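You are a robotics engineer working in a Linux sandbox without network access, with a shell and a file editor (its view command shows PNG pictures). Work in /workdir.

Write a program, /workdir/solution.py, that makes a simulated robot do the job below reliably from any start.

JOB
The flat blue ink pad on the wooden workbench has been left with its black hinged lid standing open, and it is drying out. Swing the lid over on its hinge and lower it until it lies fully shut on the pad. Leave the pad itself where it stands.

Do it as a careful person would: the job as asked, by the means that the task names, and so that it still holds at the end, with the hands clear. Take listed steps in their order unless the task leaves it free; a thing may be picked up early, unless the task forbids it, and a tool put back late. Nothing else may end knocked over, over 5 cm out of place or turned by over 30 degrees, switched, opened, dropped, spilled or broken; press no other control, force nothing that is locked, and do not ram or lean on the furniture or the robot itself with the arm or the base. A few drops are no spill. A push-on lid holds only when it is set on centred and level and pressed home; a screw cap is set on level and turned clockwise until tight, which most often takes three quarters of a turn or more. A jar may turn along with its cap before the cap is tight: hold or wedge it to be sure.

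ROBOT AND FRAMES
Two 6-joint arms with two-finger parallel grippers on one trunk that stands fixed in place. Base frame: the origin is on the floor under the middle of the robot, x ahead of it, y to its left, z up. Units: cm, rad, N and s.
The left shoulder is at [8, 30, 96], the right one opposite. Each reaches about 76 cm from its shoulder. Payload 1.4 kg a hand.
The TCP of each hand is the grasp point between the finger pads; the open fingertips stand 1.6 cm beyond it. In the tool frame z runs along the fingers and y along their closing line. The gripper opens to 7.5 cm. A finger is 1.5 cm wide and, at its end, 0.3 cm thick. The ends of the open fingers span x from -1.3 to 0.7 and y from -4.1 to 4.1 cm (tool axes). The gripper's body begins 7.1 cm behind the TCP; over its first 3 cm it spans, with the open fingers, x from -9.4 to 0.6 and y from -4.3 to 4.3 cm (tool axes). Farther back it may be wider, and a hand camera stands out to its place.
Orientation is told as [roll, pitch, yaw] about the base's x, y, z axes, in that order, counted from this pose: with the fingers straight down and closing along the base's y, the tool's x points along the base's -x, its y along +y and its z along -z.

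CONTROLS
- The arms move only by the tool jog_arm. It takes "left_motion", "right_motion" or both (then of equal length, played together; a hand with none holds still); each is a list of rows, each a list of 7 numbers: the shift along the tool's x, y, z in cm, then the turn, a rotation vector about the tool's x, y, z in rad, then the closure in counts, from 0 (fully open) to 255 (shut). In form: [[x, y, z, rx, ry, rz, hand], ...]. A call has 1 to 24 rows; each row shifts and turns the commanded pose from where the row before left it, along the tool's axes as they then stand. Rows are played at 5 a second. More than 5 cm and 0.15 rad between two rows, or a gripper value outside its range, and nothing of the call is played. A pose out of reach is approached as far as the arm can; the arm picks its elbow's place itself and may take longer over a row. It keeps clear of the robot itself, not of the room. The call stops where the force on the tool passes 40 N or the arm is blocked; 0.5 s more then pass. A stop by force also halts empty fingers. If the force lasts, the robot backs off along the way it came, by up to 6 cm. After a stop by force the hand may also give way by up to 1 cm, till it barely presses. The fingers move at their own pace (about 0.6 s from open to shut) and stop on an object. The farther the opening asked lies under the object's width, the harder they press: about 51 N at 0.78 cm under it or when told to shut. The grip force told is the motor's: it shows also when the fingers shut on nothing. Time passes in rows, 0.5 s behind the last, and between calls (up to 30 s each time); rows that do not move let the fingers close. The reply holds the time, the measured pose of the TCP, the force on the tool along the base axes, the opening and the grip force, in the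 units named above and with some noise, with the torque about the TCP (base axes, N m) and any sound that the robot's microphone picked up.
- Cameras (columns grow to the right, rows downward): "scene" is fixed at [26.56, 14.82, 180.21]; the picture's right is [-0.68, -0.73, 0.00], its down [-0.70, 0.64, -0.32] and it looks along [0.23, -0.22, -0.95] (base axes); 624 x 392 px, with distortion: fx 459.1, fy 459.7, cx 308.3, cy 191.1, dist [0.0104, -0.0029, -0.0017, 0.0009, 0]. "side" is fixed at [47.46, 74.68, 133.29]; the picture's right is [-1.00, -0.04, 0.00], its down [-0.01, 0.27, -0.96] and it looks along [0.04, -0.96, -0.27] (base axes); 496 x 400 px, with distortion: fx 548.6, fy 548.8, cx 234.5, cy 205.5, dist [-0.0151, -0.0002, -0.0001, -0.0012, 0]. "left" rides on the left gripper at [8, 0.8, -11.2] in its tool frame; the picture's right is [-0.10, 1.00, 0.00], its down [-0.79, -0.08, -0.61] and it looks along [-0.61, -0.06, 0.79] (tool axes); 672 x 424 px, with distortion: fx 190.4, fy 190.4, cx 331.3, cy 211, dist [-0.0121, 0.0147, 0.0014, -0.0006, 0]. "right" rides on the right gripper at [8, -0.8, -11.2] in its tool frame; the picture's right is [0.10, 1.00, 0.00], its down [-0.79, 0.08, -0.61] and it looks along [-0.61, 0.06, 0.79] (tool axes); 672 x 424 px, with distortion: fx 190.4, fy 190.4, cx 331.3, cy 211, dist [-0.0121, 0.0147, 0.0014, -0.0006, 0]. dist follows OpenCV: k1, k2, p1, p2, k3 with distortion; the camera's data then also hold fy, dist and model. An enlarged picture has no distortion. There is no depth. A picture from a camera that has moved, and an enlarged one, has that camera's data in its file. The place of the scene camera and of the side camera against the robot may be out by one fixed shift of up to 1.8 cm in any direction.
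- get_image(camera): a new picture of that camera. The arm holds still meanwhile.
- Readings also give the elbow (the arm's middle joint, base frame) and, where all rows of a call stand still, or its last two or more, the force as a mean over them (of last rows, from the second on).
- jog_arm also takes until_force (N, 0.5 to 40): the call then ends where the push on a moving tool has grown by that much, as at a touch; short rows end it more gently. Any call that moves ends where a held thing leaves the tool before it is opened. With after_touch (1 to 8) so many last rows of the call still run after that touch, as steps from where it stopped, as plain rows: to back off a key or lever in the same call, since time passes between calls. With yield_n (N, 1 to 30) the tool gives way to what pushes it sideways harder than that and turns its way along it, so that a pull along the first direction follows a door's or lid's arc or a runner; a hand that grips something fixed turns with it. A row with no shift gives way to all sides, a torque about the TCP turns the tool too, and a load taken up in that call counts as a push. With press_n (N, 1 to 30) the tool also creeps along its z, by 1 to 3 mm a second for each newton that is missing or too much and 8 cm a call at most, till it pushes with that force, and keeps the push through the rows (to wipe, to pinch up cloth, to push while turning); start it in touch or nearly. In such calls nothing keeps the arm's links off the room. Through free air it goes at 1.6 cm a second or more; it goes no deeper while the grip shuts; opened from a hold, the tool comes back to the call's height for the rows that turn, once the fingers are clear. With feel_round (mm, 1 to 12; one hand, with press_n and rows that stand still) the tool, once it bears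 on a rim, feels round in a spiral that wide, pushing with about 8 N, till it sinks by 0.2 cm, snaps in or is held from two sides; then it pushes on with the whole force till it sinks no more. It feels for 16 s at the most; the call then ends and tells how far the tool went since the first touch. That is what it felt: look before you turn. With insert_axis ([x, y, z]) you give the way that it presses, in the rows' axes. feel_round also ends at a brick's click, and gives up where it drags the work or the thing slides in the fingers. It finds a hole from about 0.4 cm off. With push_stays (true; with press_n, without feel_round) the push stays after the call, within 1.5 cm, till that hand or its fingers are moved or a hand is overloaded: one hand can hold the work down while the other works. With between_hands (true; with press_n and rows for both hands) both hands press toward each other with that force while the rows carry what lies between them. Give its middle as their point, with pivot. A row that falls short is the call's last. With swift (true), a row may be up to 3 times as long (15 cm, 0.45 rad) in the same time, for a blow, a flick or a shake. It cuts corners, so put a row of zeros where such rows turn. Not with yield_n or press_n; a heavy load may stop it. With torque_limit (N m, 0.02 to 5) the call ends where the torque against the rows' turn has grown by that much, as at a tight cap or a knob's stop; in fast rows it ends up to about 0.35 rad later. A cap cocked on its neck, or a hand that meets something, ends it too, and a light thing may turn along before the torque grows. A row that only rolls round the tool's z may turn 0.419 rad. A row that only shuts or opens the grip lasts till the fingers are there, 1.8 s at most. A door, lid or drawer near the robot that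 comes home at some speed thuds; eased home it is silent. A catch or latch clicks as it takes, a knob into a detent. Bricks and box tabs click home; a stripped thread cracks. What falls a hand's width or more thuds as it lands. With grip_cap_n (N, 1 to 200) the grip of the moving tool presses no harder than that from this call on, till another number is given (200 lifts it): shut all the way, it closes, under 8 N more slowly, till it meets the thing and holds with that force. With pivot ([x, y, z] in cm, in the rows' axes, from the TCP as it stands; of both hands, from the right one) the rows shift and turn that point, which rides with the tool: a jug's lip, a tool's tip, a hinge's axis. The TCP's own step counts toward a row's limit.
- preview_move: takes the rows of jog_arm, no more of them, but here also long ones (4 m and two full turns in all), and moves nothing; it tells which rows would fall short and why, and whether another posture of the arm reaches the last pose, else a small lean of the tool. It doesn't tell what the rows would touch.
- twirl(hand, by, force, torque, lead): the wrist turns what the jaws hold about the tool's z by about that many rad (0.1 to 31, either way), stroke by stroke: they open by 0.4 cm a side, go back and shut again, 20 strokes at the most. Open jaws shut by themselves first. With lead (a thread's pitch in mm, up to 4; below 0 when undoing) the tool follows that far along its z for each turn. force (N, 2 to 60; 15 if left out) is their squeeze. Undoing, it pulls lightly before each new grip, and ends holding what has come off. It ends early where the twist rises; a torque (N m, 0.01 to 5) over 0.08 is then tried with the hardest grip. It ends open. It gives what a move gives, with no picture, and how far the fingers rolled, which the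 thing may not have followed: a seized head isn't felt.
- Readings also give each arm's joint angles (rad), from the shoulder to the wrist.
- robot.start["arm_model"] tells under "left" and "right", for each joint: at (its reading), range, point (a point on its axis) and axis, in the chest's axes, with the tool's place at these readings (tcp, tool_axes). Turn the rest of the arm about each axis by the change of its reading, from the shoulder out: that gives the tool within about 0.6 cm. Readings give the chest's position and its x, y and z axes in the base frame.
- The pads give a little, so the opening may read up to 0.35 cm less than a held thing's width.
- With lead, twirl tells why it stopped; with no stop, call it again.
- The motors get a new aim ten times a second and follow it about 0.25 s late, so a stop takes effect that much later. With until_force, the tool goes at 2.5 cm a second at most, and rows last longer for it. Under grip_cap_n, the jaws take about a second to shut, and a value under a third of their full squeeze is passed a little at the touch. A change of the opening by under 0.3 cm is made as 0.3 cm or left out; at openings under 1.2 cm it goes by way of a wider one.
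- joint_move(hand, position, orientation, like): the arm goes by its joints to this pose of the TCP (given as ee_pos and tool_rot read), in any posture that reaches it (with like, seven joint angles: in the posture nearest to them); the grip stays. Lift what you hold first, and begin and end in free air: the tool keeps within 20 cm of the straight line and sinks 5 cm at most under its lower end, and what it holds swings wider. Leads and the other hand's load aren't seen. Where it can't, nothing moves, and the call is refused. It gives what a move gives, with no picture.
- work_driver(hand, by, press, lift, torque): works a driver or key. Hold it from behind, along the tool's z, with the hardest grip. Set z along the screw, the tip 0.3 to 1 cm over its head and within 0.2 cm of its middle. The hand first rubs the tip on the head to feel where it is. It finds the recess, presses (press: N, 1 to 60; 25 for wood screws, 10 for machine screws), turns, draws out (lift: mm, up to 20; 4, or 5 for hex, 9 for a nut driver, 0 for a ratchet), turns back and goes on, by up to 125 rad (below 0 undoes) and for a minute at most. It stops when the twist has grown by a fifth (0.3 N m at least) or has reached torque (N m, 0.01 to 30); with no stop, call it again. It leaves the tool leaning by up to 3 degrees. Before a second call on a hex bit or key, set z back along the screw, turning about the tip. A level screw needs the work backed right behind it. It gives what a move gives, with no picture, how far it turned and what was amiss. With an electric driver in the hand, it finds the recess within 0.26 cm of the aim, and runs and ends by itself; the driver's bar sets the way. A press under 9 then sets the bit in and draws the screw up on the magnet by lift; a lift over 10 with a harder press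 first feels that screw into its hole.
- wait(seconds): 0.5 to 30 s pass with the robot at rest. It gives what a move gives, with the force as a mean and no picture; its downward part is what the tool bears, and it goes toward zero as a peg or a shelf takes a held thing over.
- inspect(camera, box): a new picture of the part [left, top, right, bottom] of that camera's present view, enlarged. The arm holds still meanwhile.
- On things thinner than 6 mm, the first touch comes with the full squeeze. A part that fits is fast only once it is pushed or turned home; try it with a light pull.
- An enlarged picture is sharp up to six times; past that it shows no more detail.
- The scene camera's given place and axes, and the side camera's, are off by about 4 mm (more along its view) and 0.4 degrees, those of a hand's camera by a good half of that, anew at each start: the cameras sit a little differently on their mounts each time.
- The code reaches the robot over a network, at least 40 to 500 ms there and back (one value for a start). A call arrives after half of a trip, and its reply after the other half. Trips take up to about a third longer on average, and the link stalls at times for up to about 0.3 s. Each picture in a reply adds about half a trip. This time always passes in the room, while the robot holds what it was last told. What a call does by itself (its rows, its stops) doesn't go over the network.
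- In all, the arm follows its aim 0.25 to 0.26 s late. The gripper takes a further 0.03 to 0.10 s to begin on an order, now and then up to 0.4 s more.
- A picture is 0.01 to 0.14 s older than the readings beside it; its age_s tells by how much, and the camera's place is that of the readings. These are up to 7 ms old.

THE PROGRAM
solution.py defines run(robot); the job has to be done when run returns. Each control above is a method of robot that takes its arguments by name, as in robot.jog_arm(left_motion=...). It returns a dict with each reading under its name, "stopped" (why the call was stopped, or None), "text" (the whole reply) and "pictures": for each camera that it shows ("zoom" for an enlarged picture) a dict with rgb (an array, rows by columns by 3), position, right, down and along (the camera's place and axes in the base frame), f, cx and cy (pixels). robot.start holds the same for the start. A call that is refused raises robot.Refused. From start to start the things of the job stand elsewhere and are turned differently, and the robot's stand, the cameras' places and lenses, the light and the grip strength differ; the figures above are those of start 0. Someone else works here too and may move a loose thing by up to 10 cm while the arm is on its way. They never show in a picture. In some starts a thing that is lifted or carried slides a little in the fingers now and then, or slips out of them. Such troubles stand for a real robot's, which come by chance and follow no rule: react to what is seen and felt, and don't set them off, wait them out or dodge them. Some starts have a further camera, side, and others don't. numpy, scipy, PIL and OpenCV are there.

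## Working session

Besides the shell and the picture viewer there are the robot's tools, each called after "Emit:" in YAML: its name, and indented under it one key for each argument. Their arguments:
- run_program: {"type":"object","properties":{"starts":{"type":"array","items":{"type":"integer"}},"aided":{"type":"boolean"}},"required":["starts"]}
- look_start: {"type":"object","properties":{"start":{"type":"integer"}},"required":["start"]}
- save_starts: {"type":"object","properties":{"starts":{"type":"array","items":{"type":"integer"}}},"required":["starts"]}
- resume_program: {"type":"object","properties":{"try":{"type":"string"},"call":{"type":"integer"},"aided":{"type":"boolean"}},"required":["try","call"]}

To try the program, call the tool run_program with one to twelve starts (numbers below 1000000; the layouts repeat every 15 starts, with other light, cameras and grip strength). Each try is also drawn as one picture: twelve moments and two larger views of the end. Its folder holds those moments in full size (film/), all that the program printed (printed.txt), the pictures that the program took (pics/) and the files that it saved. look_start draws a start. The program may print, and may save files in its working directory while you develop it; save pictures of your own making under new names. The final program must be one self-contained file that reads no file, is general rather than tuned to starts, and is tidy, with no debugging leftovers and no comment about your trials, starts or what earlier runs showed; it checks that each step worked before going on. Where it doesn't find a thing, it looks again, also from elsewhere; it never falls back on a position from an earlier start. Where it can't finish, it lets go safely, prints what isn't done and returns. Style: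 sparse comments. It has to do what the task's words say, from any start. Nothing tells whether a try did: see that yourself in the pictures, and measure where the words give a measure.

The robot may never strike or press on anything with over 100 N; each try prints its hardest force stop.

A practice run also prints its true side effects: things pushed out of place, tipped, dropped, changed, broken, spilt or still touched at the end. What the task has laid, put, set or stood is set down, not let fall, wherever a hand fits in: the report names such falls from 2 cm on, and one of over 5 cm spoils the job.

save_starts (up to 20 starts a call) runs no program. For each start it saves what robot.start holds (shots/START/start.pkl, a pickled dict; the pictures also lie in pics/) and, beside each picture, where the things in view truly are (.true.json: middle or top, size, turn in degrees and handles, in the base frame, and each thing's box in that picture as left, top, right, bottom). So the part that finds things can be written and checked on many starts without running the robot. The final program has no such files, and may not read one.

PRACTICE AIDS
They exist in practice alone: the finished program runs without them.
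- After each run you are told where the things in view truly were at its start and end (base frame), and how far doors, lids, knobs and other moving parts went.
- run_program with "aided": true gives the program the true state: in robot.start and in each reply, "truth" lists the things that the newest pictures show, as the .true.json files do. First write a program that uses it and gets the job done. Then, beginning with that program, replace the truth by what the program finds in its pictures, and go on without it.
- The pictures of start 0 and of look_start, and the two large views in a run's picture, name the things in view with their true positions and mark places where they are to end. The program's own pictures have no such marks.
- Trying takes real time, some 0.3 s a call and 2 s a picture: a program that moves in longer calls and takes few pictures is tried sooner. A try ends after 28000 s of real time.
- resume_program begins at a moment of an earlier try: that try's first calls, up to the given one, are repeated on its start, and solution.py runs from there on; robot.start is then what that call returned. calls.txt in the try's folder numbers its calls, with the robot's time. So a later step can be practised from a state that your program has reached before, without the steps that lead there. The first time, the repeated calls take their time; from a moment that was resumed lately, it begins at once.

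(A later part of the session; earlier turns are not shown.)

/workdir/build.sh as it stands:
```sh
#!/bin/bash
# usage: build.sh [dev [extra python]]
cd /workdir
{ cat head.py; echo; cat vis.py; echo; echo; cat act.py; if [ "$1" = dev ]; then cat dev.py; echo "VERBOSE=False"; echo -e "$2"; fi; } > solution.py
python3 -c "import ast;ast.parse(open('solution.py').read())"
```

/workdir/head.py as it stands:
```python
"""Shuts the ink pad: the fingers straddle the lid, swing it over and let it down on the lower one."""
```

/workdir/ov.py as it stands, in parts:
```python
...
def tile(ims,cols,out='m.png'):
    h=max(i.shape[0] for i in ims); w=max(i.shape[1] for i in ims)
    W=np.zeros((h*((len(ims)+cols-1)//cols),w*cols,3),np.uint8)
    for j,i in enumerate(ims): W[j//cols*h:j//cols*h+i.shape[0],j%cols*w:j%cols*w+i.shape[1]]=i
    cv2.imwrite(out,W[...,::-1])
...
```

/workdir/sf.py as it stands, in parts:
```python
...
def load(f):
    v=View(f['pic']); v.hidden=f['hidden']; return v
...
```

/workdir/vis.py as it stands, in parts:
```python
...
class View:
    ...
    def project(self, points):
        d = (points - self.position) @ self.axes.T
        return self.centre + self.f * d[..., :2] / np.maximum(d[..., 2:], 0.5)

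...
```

Emit:
run_program:
  starts: [0]
  aided: true

```text
start 0: the program ran to its end; ended at 65 s after 54 calls; force stops 0; side effects: none; picture: runs/007_start0/film.png
truly, at the start (base frame, cm): ink pad lid middle [63.0, -10.7, 94.4], turned to 92.2 degrees (shut 0.0, open 180.0); stock card middle [54.8, 21.0, 90.0], turned -90.0 degrees; boxed bulb middle [57.8, 37.0, 95.7], turned -77.0 degrees; boxed bulb middle [54.8, 48.0, 95.7], turned -90.0 degrees; stock card middle [53.8, 5.0, 90.0], turned -85.0 degrees; right dispatch bench drawer middle [64.5, -15.9, 77.8], slid to 0.0 (shut 0.0, open 41.5); ink pad middle [63.0, -6.4, 90.7], turned -180.0 degrees; boxed bulb middle [56.8, 60.0, 95.7], turned -78.0 degrees; rubber stamp middle [73.8, 20.2, 93.9], turned -90.0 degrees; desk fan speed dial middle [67.3, -52.0, 94.7], turned to 0.0 degrees (shut 0.0, open 120.0); sponge middle [76.8, -23.0, 91.6]; front open carton flap middle [75.3, 40.0, 107.8], turned to 135.0 degrees (shut 0.0, open 150.0); desk fan middle [74.3, -52.0, 109.9], turned -90.0 degrees
truly, at the end (base frame, cm): ink pad lid middle [63.1, -6.3, 91.4], turned to -0.0 degrees (shut 0.0, open 180.0); stock card middle [54.8, 21.0, 90.0], turned -90.0 degrees; boxed bulb middle [57.8, 37.0, 95.7], turned -77.0 degrees; boxed bulb middle [54.8, 48.0, 95.7], turned -90.0 degrees; stock card middle [53.8, 5.0, 90.0], turned -85.0 degrees; boxed bulb middle [56.8, 60.0, 95.7], turned -78.0 degrees; ink pad middle [63.1, -6.3, 90.7], turned 179.0 degrees; rubber stamp middle [73.8, 20.2, 93.9], turned -90.0 degrees; desk fan speed dial middle [67.3, -52.0, 94.7], turned to 0.0 degrees (shut 0.0, open 120.0); desk fan vanes middle [70.1, -52.0, 116.5],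 turned to 0.0 degrees (shut 0.0, open 180.0); sponge middle [76.8, -23.0, 91.6]; right dispatch bench drawer middle [64.5, -15.9, 77.8], slid to 0.0 (shut 0.0, open 41.5); desk fan middle [74.3, -52.0, 109.9], turned -90.0 degrees; front open carton flap middle [75.3, 40.0, 107.8], turned to 135.0 degrees (shut 0.0, open 150.0)
truly, parts that move: ink pad lid turns from 0 (shut) to 180 (open) degrees: 92.2 at the start, -0 to 92.2 on the way, -0 at the end; right dispatch bench drawer slides from 0 (shut) to 415 (open) mm: 0 at the start, 0 to 0 on the way, 0 at the end; desk fan speed dial turns from 0 (shut) to 120 (open) degrees: 0 at the start, 0 to 0 on the way, 0 at the end; front open carton flap turns from 0 (shut) to 150 (open) degrees: 135 at the start, 135 to 135 on the way, 135 at the end; desk fan vanes turns from 0 (shut) to 180 (open) degrees: 0 at the start, 0 to 0 on the way, 0 at the end; right open carton flap turns from 0 (shut) to 150 (open) degrees: 118 at the start, 118 to 118 on the way, 118 at the end
id 86.2 ([63.0, -6.4, 90.7], 180.0) 
fit5 [ 63.67 -10.61  89.5 ] rot [-3.5  4.7  0.4] ang 86.4 true 86.2 sh 0.77 tip [2.16 2.19 4.65] 1.2s
   mv tip [2.13 4.2  3.92] rest 54.9 lid 62.5 ([63.0, -6.4, 90.7], 180.0) 
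fit6 [ 63.86 -10.48  89.72] rot [-3.5  4.2  0.5] ang 62.3 true 62.5 sh 0.78 tip [1.99 4.11 3.72] 1.2s
   mv tip [2.13 5.26 2.55] rest 39.9 lid 36.5 ([63.0, -6.4, 90.7], 180.0) 
fit7 [ 64.05 -10.24  89.78] rot [-3.7  3.9  0.4] ang 36.8 true 36.4 sh 0.66 tip [1.94 5.01 2.5 ] 1.1s
   mv tip [2.23 6.11 2.04] rest 32.5 lid 30.1 ([63.2, -6.3, 90.7], 179.0) 
fit8 [ 64.19 -10.09  89.87] rot [-3.9  3.9 -0.7] ang 30.0 true 30.1 sh 0.78 tip [2.   5.91 1.92] 0.9s
   mv tip [1.88 6.   1.99] rest 30.6 lid 29.9 ([63.2, -6.3, 90.7], 179.0) 
   mv tip [1.64 6.14 1.97] rest 28.4 lid 27.6 ([63.2, -6.3, 90.7], 179.0) 
   mv tip [1.41 6.05 1.46] rest 23.3 lid 22.6 ([63.2, -6.3, 90.7], 179.0) 
   mv tip [1.36 5.96 1.04] rest 19.7 lid 18.9 ([63.2, -6.3, 90.7], 179.0) 
fit9 [ 64.28 -10.04  89.83] rot [-4.   3.5 -0.8] ang 19.0 true 18.9 sh 0.92 tip [1.27 5.89 1.11] 0.9s
   mv tip [1.02 6.04 1.19] rest 18.6 lid 17.5 ([63.2, -6.3, 90.7], 179.0) 
   mv tip [0.78 6.01 1.15] rest 16.8 lid 16.3 ([63.1, -6.3, 90.7], 179.0) 
   mv tip [0.72 5.97 1.1 ] rest 16.1 lid 15.8 ([63.1, -6.3, 90.7], 179.0) 
fit10 [ 64.25 -10.03  89.78] rot [-4.   3.4 -0.6] ang 16.0 true 15.8 sh 0.92 tip [0.76 5.97 1.15] 1.0s
   mv tip [0.6  5.96 1.1 ] rest 15.3 lid 14.8 ([63.1, -6.3, 90.7], 179.0) 
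   mv tip [0.56 5.99 1.05] rest 14.5 lid 14.6 ([63.1, -6.3, 90.7], 179.0) 
   mv tip [0.44 6.   1.18] rest 14.9 lid 13.6 ([63.1, -6.3, 90.7], 179.0) 
   !! jog_arm ['heard: thud']
   mv tip [-0.42  6.08  0.51] rest 0.0 lid -0.0 ([63.1, -6.3, 90.7], 179.0) HEARD
   mv tip [-0.64  5.81 -0.2 ] rest 0.0 lid -0.0 ([63.1, -6.3, 90.7], 179.0) 
   mv tip [-0.53  5.96 -0.13] rest 0.0 lid -0.0 ([63.1, -6.3, 90.7], 179.0) 
   mv tip [-0.54  6.02  0.15] rest 0.0 lid -0.0 ([63.1, -6.3, 90.7], 179.0) 
   mv tip [-0.87  6.06  0.93] rest 0.0 lid -0.0 ([63.1, -6.3, 90.7], 179.0) 
fit11 [ 63.9  -10.39  90.09] rot [-3.9  4.9 -0.3] ang -0.0 true -0.0 sh 0.84 tip [-0.49  6.46  0.51] 0.9s
   mv tip [-3.99  6.17  2.62] rest 0.0 lid -0.0 ([63.1, -6.3, 90.7], 179.0) 
fit12 [ 63.66 -10.72  90.12] rot [-3.7  5.1 -0.2] ang -0.3 true -0.0 sh 0.86 tip [-3.8   6.52  2.57] 0.7s
   mv tip [-16.54 -18.54  10.52] rest 0.0 lid -0.0 ([63.1, -6.3, 90.7], 179.0) 
fit13 [ 62.66 -10.05  89.93] rot [-0.2  0.7 -0.6] ang 1.0 true -0.0 sh 0.99 tip  0.8s
```

```bash
cd /workdir; head -24 $(ls -d runs/* | tail -1)/printed.txt | cut -c1-170
```

```text
fit0 [ 62.54 -10.17  90.02] rot [-0.2  0.4 -0.2] ang 92.5 true 92.2 sh 0.90 tip  2.6s
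plan right 55 [1. 0. 0.]
   mv tip [-14.51 -18.31  12.92] rest 0.0 lid 92.2 ([63.0, -6.4, 90.7], -180.0) 
   mv tip [-6.5   2.71 10.13] rest 0.0 lid 92.2 ([63.0, -6.4, 90.7], -180.0) 
fit1 [ 63.68 -11.46  88.64] rot [-3.8  4.3  0.3] ang 92.4 true 92.2 sh 0.91 tip [-8.38  3.43 10.84] 1.2s
   mv tip [-2.84  1.25  6.05] rest 0.0 lid 92.2 ([63.0, -6.4, 90.7], -180.0) 
fit2 [ 63.66 -11.07  88.82] rot [-3.4  4.6 -0. ] ang 92.4 true 92.2 sh 0.80 tip [-2.82  0.89  5.82] 0.7s
   mv tip [-1.05  1.08  5.92] rest 0.0 lid 92.2 ([63.0, -6.4, 90.7], -180.0) 
fit3 [ 63.66 -11.04  88.98] rot [-3.4  4.7 -0. ] ang 92.4 true 92.2 sh 0.81 tip [-1.04  1.05  5.77] 0.7s
   mv tip [2.03 1.24 5.72] rest 81.7 lid 92.2 ([63.0, -6.4, 90.7], -180.0) 
fit4 [ 63.67 -10.94  89.23] rot [-3.3  4.8  0. ] ang 92.5 true 92.2 sh 0.81 tip [2.03 1.16 5.46] 0.7s
   mv tip [2.11 2.5  4.95] rest 71.1 lid 86.2 ([63.0, -6.4, 90.7], 180.0) 
fit5 [ 63.67 -10.61  89.5 ] rot [-3.5  4.7  0.4] ang 86.4 true 86.2 sh 0.77 tip [2.16 2.19 4.65] 1.2s
   mv tip [2.13 4.2  3.92] rest 54.9 lid 62.5 ([63.0, -6.4, 90.7], 180.0) 
fit6 [ 63.86 -10.48  89.72] rot [-3.5  4.2  0.5] ang 62.3 true 62.5 sh 0.78 tip [1.99 4.11 3.72] 1.2s
   mv tip [2.13 5.26 2.55] rest 39.9 lid 36.5 ([63.0, -6.4, 90.7], 180.0) 
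fit7 [ 64.05 -10.24  89.78] rot [-3.7  3.9  0.4] ang 36.8 true 36.4 sh 0.66 tip [1.94 5.01 2.5 ] 1.1s
   mv tip [2.23 6.11 2.04] rest 32.5 lid 30.1 ([63.2, -6.3, 90.7], 179.0) 
fit8 [ 64.19 -10.09  89.87] rot [-3.9  3.9 -0.7] ang 30.0 true 30.1 sh 0.78 tip [2.   5.91 1.92] 0.9s
   mv tip [1.88 6.   1.99] rest 30.6 lid 29.9 ([63.2, -6.3, 90.7], 179.0) 
   mv tip [1.64 6.14 1.97] rest 28.4 lid 27.6 ([63.2, -6.3, 90.7], 179.0) 
   mv tip [1.41 6.05 1.46] rest 23.3 lid 22.6 ([63.2, -6.3, 90.7], 179.0) 
   mv tip [1.36 5.96 1.04] rest 19.7 lid 18.9 ([63.2, -6.3, 90.7], 179.0) 
fit9 [ 64.28 -10.04  89.83] rot [-4.   3.5 -0.8] ang 19.0 true 18.9 sh 0.92 tip [1.27 5.89 1.11] 0.9s
```

```bash
cd /workdir; ./build.sh dev "
def run(robot):
    arm=Arm(robot,'right'); out=[]
    arm.follow([(arm.position+8*UP,arm.axes,7.5),(*raised(arm)[:2],7.5)])
    for gap in (7.5,3.0):
        arm.follow([(arm.position,arm.axes,gap)])
        r=robot.wait(seconds=0.5); arm.read(r)
        z=robot.inspect(camera='right',box=[256,140,412,238])['pictures']['zoom']
        out.append((z,arm.position,arm.axes,r['right_opening']))
    pickle.dump(out,open('tips.pkl','wb'))
"
```

```text
(no output)
```

Emit:
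run_program:
  starts: [0,1,2,3,5,8]
  aided: true

```text
start 0: the program ran to its end; ended at 7 s after 7 calls; force stops 0; side effects: none; picture: runs/008_start0/film.png
truly, at the start (base frame, cm): ink pad lid middle [63.0, -10.7, 94.4], turned to 92.2 degrees (shut 0.0, open 180.0); stock card middle [54.8, 21.0, 90.0], turned -90.0 degrees; boxed bulb middle [57.8, 37.0, 95.7], turned -77.0 degrees; boxed bulb middle [54.8, 48.0, 95.7], turned -90.0 degrees; stock card middle [53.8, 5.0, 90.0], turned -85.0 degrees; right dispatch bench drawer middle [64.5, -15.9, 77.8], slid to 0.0 (shut 0.0, open 41.5); ink pad middle [63.0, -6.4, 90.7], turned -180.0 degrees; boxed bulb middle [56.8, 60.0, 95.7], turned -78.0 degrees; rubber stamp middle [73.8, 20.2, 93.9], turned -90.0 degrees; desk fan speed dial middle [67.3, -52.0, 94.7], turned to 0.0 degrees (shut 0.0, open 120.0); sponge middle [76.8, -23.0, 91.6]; front open carton flap middle [75.3, 40.0, 107.8], turned to 135.0 degrees (shut 0.0, open 150.0); desk fan middle [74.3, -52.0, 109.9], turned -90.0 degrees
truly, at the end (base frame, cm): ink pad lid middle [63.0, -10.7, 94.4], turned to 92.2 degrees (shut 0.0, open 180.0); stock card middle [54.8, 21.0, 90.0], turned -90.0 degrees; boxed bulb middle [57.8, 37.0, 95.7], turned -77.0 degrees; boxed bulb middle [54.8, 48.0, 95.7], turned -90.0 degrees; stock card middle [53.8, 5.0, 90.0], turned -85.0 degrees; boxed bulb middle [56.8, 60.0, 95.7], turned -78.0 degrees; ink pad middle [63.0, -6.4, 90.7], turned -180.0 degrees; desk fan speed dial middle [67.3, -52.0, 94.7], turned to 0.0 degrees (shut 0.0, open 120.0); rubber stamp middle [73.8, 20.2, 93.9], turned -90.0 degrees; desk fan vanes middle [70.1, -52.0, 116.5], turned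 to 0.0 degrees (shut 0.0, open 180.0); sponge middle [76.8, -23.0, 91.6]; right dispatch bench drawer middle [64.5, -15.9, 77.8], slid to 0.0 (shut 0.0, open 41.5); desk fan middle [74.3, -52.0, 109.9], turned -90.0 degrees; front open carton flap middle [75.3, 40.0, 107.8], turned to 135.0 degrees (shut 0.0, open 150.0)
truly, parts that move: ink pad lid turns from 0 (shut) to 180 (open) degrees: 92.2 at the start, 92.2 to 92.2 on the way, 92.2 at the end; right dispatch bench drawer slides from 0 (shut) to 415 (open) mm: 0 at the start, 0 to 0 on the way, 0 at the end; desk fan speed dial turns from 0 (shut) to 120 (open) degrees: 0 at the start, 0 to 0 on the way, 0 at the end; front open carton flap turns from 0 (shut) to 150 (open) degrees: 135 at the start, 135 to 135 on the way, 135 at the end; desk fan vanes turns from 0 (shut) to 180 (open) degrees: 0 at the start, 0 to 0 on the way, 0 at the end

start 1: the program ran to its end; ended at 8 s after 7 calls; force stops 0; side effects: none; picture: runs/008_start1/film.png
truly, at the start (base frame, cm): ink pad lid middle [63.0, -10.7, 94.4], turned to 92.2 degrees (shut 0.0, open 180.0); stock card middle [54.8, 21.0, 90.0], turned -90.0 degrees; boxed bulb middle [57.8, 37.0, 95.7], turned -77.0 degrees; boxed bulb middle [54.8, 48.0, 95.7], turned -90.0 degrees; stock card middle [53.8, 5.0, 90.0], turned -85.0 degrees; right dispatch bench drawer middle [64.5, -15.9, 77.8], slid to 0.0 (shut 0.0, open 41.5); ink pad middle [63.0, -6.4, 90.7], turned -180.0 degrees; boxed bulb middle [56.8, 60.0, 95.7], turned -78.0 degrees; desk fan speed dial middle [67.3, -52.0, 94.7], turned to 0.0 degrees (shut 0.0, open 120.0); sponge middle [76.8, -23.0, 91.6]; front open carton flap middle [75.3, 40.0,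 107.8], turned to 135.0 degrees (shut 0.0, open 150.0); desk fan middle [74.3, -52.0, 109.9], turned -90.0 degrees
truly, at the end (base frame, cm): ink pad lid middle [63.0, -10.7, 94.4], turned to 92.2 degrees (shut 0.0, open 180.0); stock card middle [54.8, 21.0, 90.0], turned -90.0 degrees; boxed bulb middle [57.8, 37.0, 95.7], turned -77.0 degrees; boxed bulb middle [54.8, 48.0, 95.7], turned -90.0 degrees; stock card middle [53.8, 5.0, 90.0], turned -85.0 degrees; ink pad middle [63.0, -6.4, 90.7], turned -180.0 degrees; boxed bulb middle [56.8, 60.0, 95.7], turned -78.0 degrees; desk fan speed dial middle [67.3, -52.0, 94.7], turned to 0.0 degrees (shut 0.0, open 120.0); right dispatch bench drawer middle [64.5, -15.9, 77.8], slid to 0.0 (shut 0.0, open 41.5); desk fan vanes middle [70.1, -52.0, 116.5], turned to 0.0 degrees (shut 0.0, open 180.0); sponge middle [76.8, -23.0, 91.6]; desk fan middle [74.3, -52.0, 109.9], turned -90.0 degrees; front open carton flap middle [75.3, 40.0, 107.8], turned to 135.0 degrees (shut 0.0, open 150.0)
truly, parts that move: ink pad lid turns from 0 (shut) to 180 (open) degrees: 92.2 at the start, 92.2 to 92.2 on the way, 92.2 at the end; right dispatch bench drawer slides from 0 (shut) to 415 (open) mm: 0 at the start, 0 to 0 on the way, 0 at the end; desk fan speed dial turns from 0 (shut) to 120 (open) degrees: 0 at the start, 0 to 0 on the way, 0 at the end; front open carton flap turns from 0 (shut) to 150 (open) degrees: 135 at the start, 135 to 135 on the way, 135 at the end; desk fan vanes turns from 0 (shut) to 180 (open) degrees: 0 at the start, 0 to 0 on the way, 0 at the end

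start 2: the program ran to its end; ended at 7 s after 7 calls; force stops 0; side effects: none; picture: runs/008_start2/film.png
truly, at the start (base frame, cm): ink pad lid middle [63.0, -15.7, 94.4], turned to 92.2 degrees (shut 0.0, open 180.0); boxed bulb middle [57.8, 32.0, 95.7], turned -77.0 degrees; stock card middle [54.8, 16.0, 90.0], turned -90.0 degrees; boxed bulb middle [54.8, 43.0, 95.7], turned -90.0 degrees; right dispatch bench drawer middle [64.5, -20.9, 77.8], slid to 0.0 (shut 0.0, open 41.5); ink pad middle [63.0, -11.4, 90.7], turned -180.0 degrees; boxed bulb middle [56.8, 55.0, 95.7], turned -78.0 degrees; stock card middle [53.8, 0.0, 90.0], turned -85.0 degrees; sponge middle [76.8, -28.0, 91.6]; rubber stamp middle [73.8, -14.3, 93.9], turned -90.0 degrees; desk fan speed dial middle [67.3, -57.0, 94.7], turned to 0.0 degrees (shut 0.0, open 120.0); front open carton flap middle [75.3, 35.0, 107.8], turned to 135.0 degrees (shut 0.0, open 150.0); left dispatch bench drawer middle [64.5, 64.9, 77.8], slid to 0.0 (shut 0.0, open 41.5)
truly, at the end (base frame, cm): ink pad lid middle [63.0, -15.7, 94.4], turned to 92.2 degrees (shut 0.0, open 180.0); boxed bulb middle [57.8, 32.0, 95.7], turned -77.0 degrees; stock card middle [54.8, 16.0, 90.0], turned -90.0 degrees; boxed bulb middle [54.8, 43.0, 95.7], turned -90.0 degrees; boxed bulb middle [56.8, 55.0, 95.7], turned -78.0 degrees; ink pad middle [63.0, -11.4, 90.7], turned -180.0 degrees; stock card middle [53.8, 0.0, 90.0], turned -85.0 degrees; right dispatch bench drawer middle [64.5, -20.9, 77.8], slid to 0.0 (shut 0.0, open 41.5); sponge middle [76.8, -28.0, 91.6]; rubber stamp middle [73.8, -14.3, 93.9], turned -90.0 degrees; desk fan speed dial middle [67.3, -57.0, 94.7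], turned to 0.0 degrees (shut 0.0, open 120.0); front open carton flap middle [75.3, 35.0, 107.8], turned to 135.0 degrees (shut 0.0, open 150.0); desk fan vanes middle [70.1, -57.0, 116.5], turned to 0.0 degrees (shut 0.0, open 180.0); desk fan middle [74.3, -57.0, 109.9], turned -90.0 degrees; left dispatch bench drawer middle [64.5, 64.9, 77.8], slid to 0.0 (shut 0.0, open 41.5)
truly, parts that move: ink pad lid turns from 0 (shut) to 180 (open) degrees: 92.2 at the start, 92.2 to 92.2 on the way, 92.2 at the end; right dispatch bench drawer slides from 0 (shut) to 415 (open) mm: 0 at the start, 0 to 0 on the way, 0 at the end; desk fan speed dial turns from 0 (shut) to 120 (open) degrees: 0 at the start, 0 to 0 on the way, 0 at the end; front open carton flap turns from 0 (shut) to 150 (open) degrees: 135 at the start, 135 to 135 on the way, 135 at the end; left dispatch bench drawer slides from 0 (shut) to 415 (open) mm: 0 at the start, 0 to 0 on the way, 0 at the end; desk fan vanes turns from 0 (shut) to 180 (open) degrees: 0 at the start, 0 to 0 on the way, 0 at the end

start 3: the program ran to its end; ended at 7 s after 7 calls; force stops 0; side effects: none; picture: runs/008_start3/film.png
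truly, at the start (base frame, cm): ink pad lid middle [63.0, -15.7, 94.4], turned to 92.2 degrees (shut 0.0, open 180.0); boxed bulb middle [57.8, 32.0, 95.7], turned -77.0 degrees; stock card middle [54.8, 16.0, 90.0], turned -90.0 degrees; boxed bulb middle [54.8, 43.0, 95.7], turned -90.0 degrees; right dispatch bench drawer middle [64.5, -20.9, 77.8], slid to 0.0 (shut 0.0, open 41.5); ink pad middle [63.0, -11.4, 90.7], turned -180.0 degrees; boxed bulb middle [56.8, 55.0, 95.7], turned -78.0 degrees; stock card middle [53.8, 0.0, 90.0], turned -85.0 degrees; rubber stamp middle [65.4, 4.0, 93.9], turned -90.0 degrees; sponge middle [76.8, -28.0, 91.6]; desk fan speed dial middle [67.3, -57.0, 94.7], turned to 0.0 degrees (shut 0.0, open 120.0); front open carton flap middle [75.3, 35.0, 107.8], turned to 135.0 degrees (shut 0.0, open 150.0); left dispatch bench drawer middle [64.5, 64.9, 77.8], slid to 0.0 (shut 0.0, open 41.5)
truly, at the end (base frame, cm): ink pad lid middle [63.0, -15.7, 94.4], turned to 92.2 degrees (shut 0.0, open 180.0); boxed bulb middle [57.8, 32.0, 95.7], turned -77.0 degrees; stock card middle [54.8, 16.0, 90.0], turned -90.0 degrees; boxed bulb middle [54.8, 43.0, 95.7], turned -90.0 degrees; ink pad middle [63.0, -11.4, 90.7], turned -180.0 degrees; boxed bulb middle [56.8, 55.0, 95.7], turned -78.0 degrees; stock card middle [53.8, 0.0, 90.0], turned -85.0 degrees; right dispatch bench drawer middle [64.5, -20.9, 77.8], slid to 0.0 (shut 0.0, open 41.5); rubber stamp middle [65.4, 4.0, 93.9], turned -90.0 degrees; sponge middle [76.8, -28.0, 91.6]; desk fan speed dial middle [67.3, -57.0, 94.7], turned to 0.0 degrees (shut 0.0, open 120.0); front open carton flap middle [75.3, 35.0, 107.8], turned to 135.0 degrees (shut 0.0, open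 150.0); desk fan vanes middle [70.1, -57.0, 116.5], turned to 0.0 degrees (shut 0.0, open 180.0); desk fan middle [74.3, -57.0, 109.9], turned -90.0 degrees; left dispatch bench drawer middle [64.5, 64.9, 77.8], slid to 0.0 (shut 0.0, open 41.5)
truly, parts that move: ink pad lid turns from 0 (shut) to 180 (open) degrees: 92.2 at the start, 92.2 to 92.2 on the way, 92.2 at the end; right dispatch bench drawer slides from 0 (shut) to 415 (open) mm: 0 at the start, 0 to 0 on the way, 0 at the end; desk fan speed dial turns from 0 (shut) to 120 (open) degrees: 0 at the start, 0 to 0 on the way, 0 at the end; front open carton flap turns from 0 (shut) to 150 (open) degrees: 135 at the start, 135 to 135 on the way, 135 at the end; left dispatch bench drawer slides from 0 (shut) to 415 (open) mm: 0 at the start, 0 to 0 on the way, 0 at the end; desk fan vanes turns from 0 (shut) to 180 (open) degrees: 0 at the start, 0 to 0 on the way, 0 at the end

start 5: the program ran to its end; ended at 8 s after 7 calls; force stops 0; side effects: none; picture: runs/008_start5/film.png
truly, at the start (base frame, cm): ink pad lid middle [63.0, -10.7, 94.4], turned to 92.2 degrees (shut 0.0, open 180.0); stock card middle [54.8, 21.0, 90.0], turned -90.0 degrees; boxed bulb middle [57.8, 37.0, 95.7], turned -77.0 degrees; boxed bulb middle [54.8, 48.0, 95.7], turned -90.0 degrees; stock card middle [53.8, 5.0, 90.0], turned -85.0 degrees; right dispatch bench drawer middle [64.5, -15.9, 77.8], slid to 0.0 (shut 0.0, open 41.5); rubber stamp middle [61.6, 9.0, 93.9], turned -90.0 degrees; ink pad middle [63.0, -6.4, 90.7], turned -180.0 degrees; boxed bulb middle [56.8, 60.0, 95.7], turned -78.0 degrees; desk fan speed dial middle [67.3, -52.0, 94.7], turned to 0.0 degrees (shut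 0.0, open 120.0); sponge middle [76.8, -23.0, 91.6]; front open carton flap middle [75.3, 40.0, 107.8], turned to 135.0 degrees (shut 0.0, open 150.0); desk fan middle [74.3, -52.0, 109.9], turned -90.0 degrees
truly, at the end (base frame, cm): ink pad lid middle [63.0, -10.7, 94.4], turned to 92.2 degrees (shut 0.0, open 180.0); stock card middle [54.8, 21.0, 90.0], turned -90.0 degrees; boxed bulb middle [57.8, 37.0, 95.7], turned -77.0 degrees; boxed bulb middle [54.8, 48.0, 95.7], turned -90.0 degrees; stock card middle [53.8, 5.0, 90.0], turned -85.0 degrees; rubber stamp middle [61.6, 9.0, 93.9], turned -90.0 degrees; ink pad middle [63.0, -6.4, 90.7], turned -180.0 degrees; desk fan speed dial middle [67.3, -52.0, 94.7], turned to 0.0 degrees (shut 0.0, open 120.0); boxed bulb middle [56.8, 60.0, 95.7], turned -78.0 degrees; right dispatch bench drawer middle [64.5, -15.9, 77.8], slid to 0.0 (shut 0.0, open 41.5); desk fan vanes middle [70.1, -52.0, 116.5], turned to 0.0 degrees (shut 0.0, open 180.0); sponge middle [76.8, -23.0, 91.6]; desk fan middle [74.3, -52.0, 109.9], turned -90.0 degrees; front open carton flap middle [75.3, 40.0, 107.8], turned to 135.0 degrees (shut 0.0, open 150.0)
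truly, parts that move: ink pad lid turns from 0 (shut) to 180 (open) degrees: 92.2 at the start, 92.2 to 92.2 on the way, 92.2 at the end; right dispatch bench drawer slides from 0 (shut) to 415 (open) mm: 0 at the start, 0 to 0 on the way, 0 at the end; desk fan speed dial turns from 0 (shut) to 120 (open) degrees: 0 at the start, 0 to 0 on the way, 0 at the end; front open carton flap turns from 0 (shut) to 150 (open) degrees: 135 at the start, 135 to 135 on the way, 135 at the end; desk fan vanes turns from 0 (shut) to 180 (open) degrees: 0 at the start, 0 to 0 on the way, 0 at the end

start 8: the program ran to its end; ended at 7 s after 7 calls; force stops 0; side effects: none; picture: runs/008_start8/film.png
truly, at the start (base frame, cm): ink pad lid middle [68.0, -15.7, 94.4], turned to 92.2 degrees (shut 0.0, open 180.0); boxed bulb middle [62.8, 32.0, 95.7], turned -77.0 degrees; stock card middle [59.8, 16.0, 90.0], turned -90.0 degrees; boxed bulb middle [59.8, 43.0, 95.7], turned -90.0 degrees; right dispatch bench drawer middle [69.5, -20.9, 77.8], slid to 0.0 (shut 0.0, open 41.5); ink pad middle [68.0, -11.4, 90.7], turned -180.0 degrees; boxed bulb middle [61.8, 55.0, 95.7], turned -78.0 degrees; stock card middle [58.8, 0.0, 90.0], turned -85.0 degrees; sponge middle [81.8, -28.0, 91.6]; desk fan speed dial middle [72.3, -57.0, 94.7], turned to 0.0 degrees (shut 0.0, open 120.0); rubber stamp middle [78.8, -9.2, 93.9], turned -90.0 degrees
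truly, at the end (base frame, cm): ink pad lid middle [68.0, -15.7, 94.4], turned to 92.2 degrees (shut 0.0, open 180.0); boxed bulb middle [62.8, 32.0, 95.7], turned -77.0 degrees; stock card middle [59.8, 16.0, 90.0], turned -90.0 degrees; boxed bulb middle [59.8, 43.0, 95.7], turned -90.0 degrees; boxed bulb middle [61.8, 55.0, 95.7], turned -78.0 degrees; ink pad middle [68.0, -11.4, 90.7], turned -180.0 degrees; stock card middle [58.8, 0.0, 90.0], turned -85.0 degrees; right dispatch bench drawer middle [69.5, -20.9, 77.8], slid to 0.0 (shut 0.0, open 41.5); desk fan speed dial middle [72.3, -57.0, 94.7], turned to 0.0 degrees (shut 0.0, open 120.0); sponge middle [81.8, -28.0, 91.6]; rubber stamp middle [78.8, -9.2, 93.9], turned -90.0 degrees; desk fan vanes middle [75.1, -57.0, 116.5], turned to 0.0 degrees (shut 0.0, open 180.0)
truly, parts that move: ink pad lid turns from 0 (shut) to 180 (open) degrees: 92.2 at the start, 92.2 to 92.2 on the way, 92.2 at the end; right dispatch bench drawer slides from 0 (shut) to 415 (open) mm: 0 at the start, 0 to 0 on the way, 0 at the end; desk fan speed dial turns from 0 (shut) to 120 (open) degrees: 0 at the start, 0 to 0 on the way, 0 at the end; desk fan vanes turns from 0 (shut) to 180 (open) degrees: 0 at the start, 0 to 0 on the way, 0 at the end
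```

```bash
cd /workdir; cat > tp.py <<'E'
import glob
from ov import *
ims=[]
for d in sorted(glob.glob('runs/008_*')):
    for z,p,R,g in pickle.load(open(d+'/tips.pkl','rb'))[:1]:
        v=View(z); im=np.clip(v.rgb*1.5,0,255).astype(np.uint8).copy()
        print(d,g,v.f,v.size,(v.position-p)@R)
        for s in(-1,1):
            for x in (-1.3,-.5,0,.35,.7): cv2.circle(im,tuple(np.round(v.project(p+R@[x,s*g/2,1.6])).astype(int).tolist()),2,(0,255,0),-1)
        ims.append(im)
tile(ims,2)
E
python3 tp.py
```

```text
runs/008_start0 7.49 817.5 [672 422] [  7.93  -0.81 -11.06]
runs/008_start1 7.5 817.5 [672 422] [  7.96  -0.88 -11.08]
runs/008_start2 7.51 817.5 [672 422] [  8.    -0.71 -11.07]
runs/008_start3 7.5 817.5 [672 422] [  8.12  -0.85 -11.09]
runs/008_start5 7.5 817.5 [672 422] [  8.08  -0.79 -11.13]
runs/008_start8 7.5 817.5 [672 422] [  8.05  -0.74 -11.13]
```

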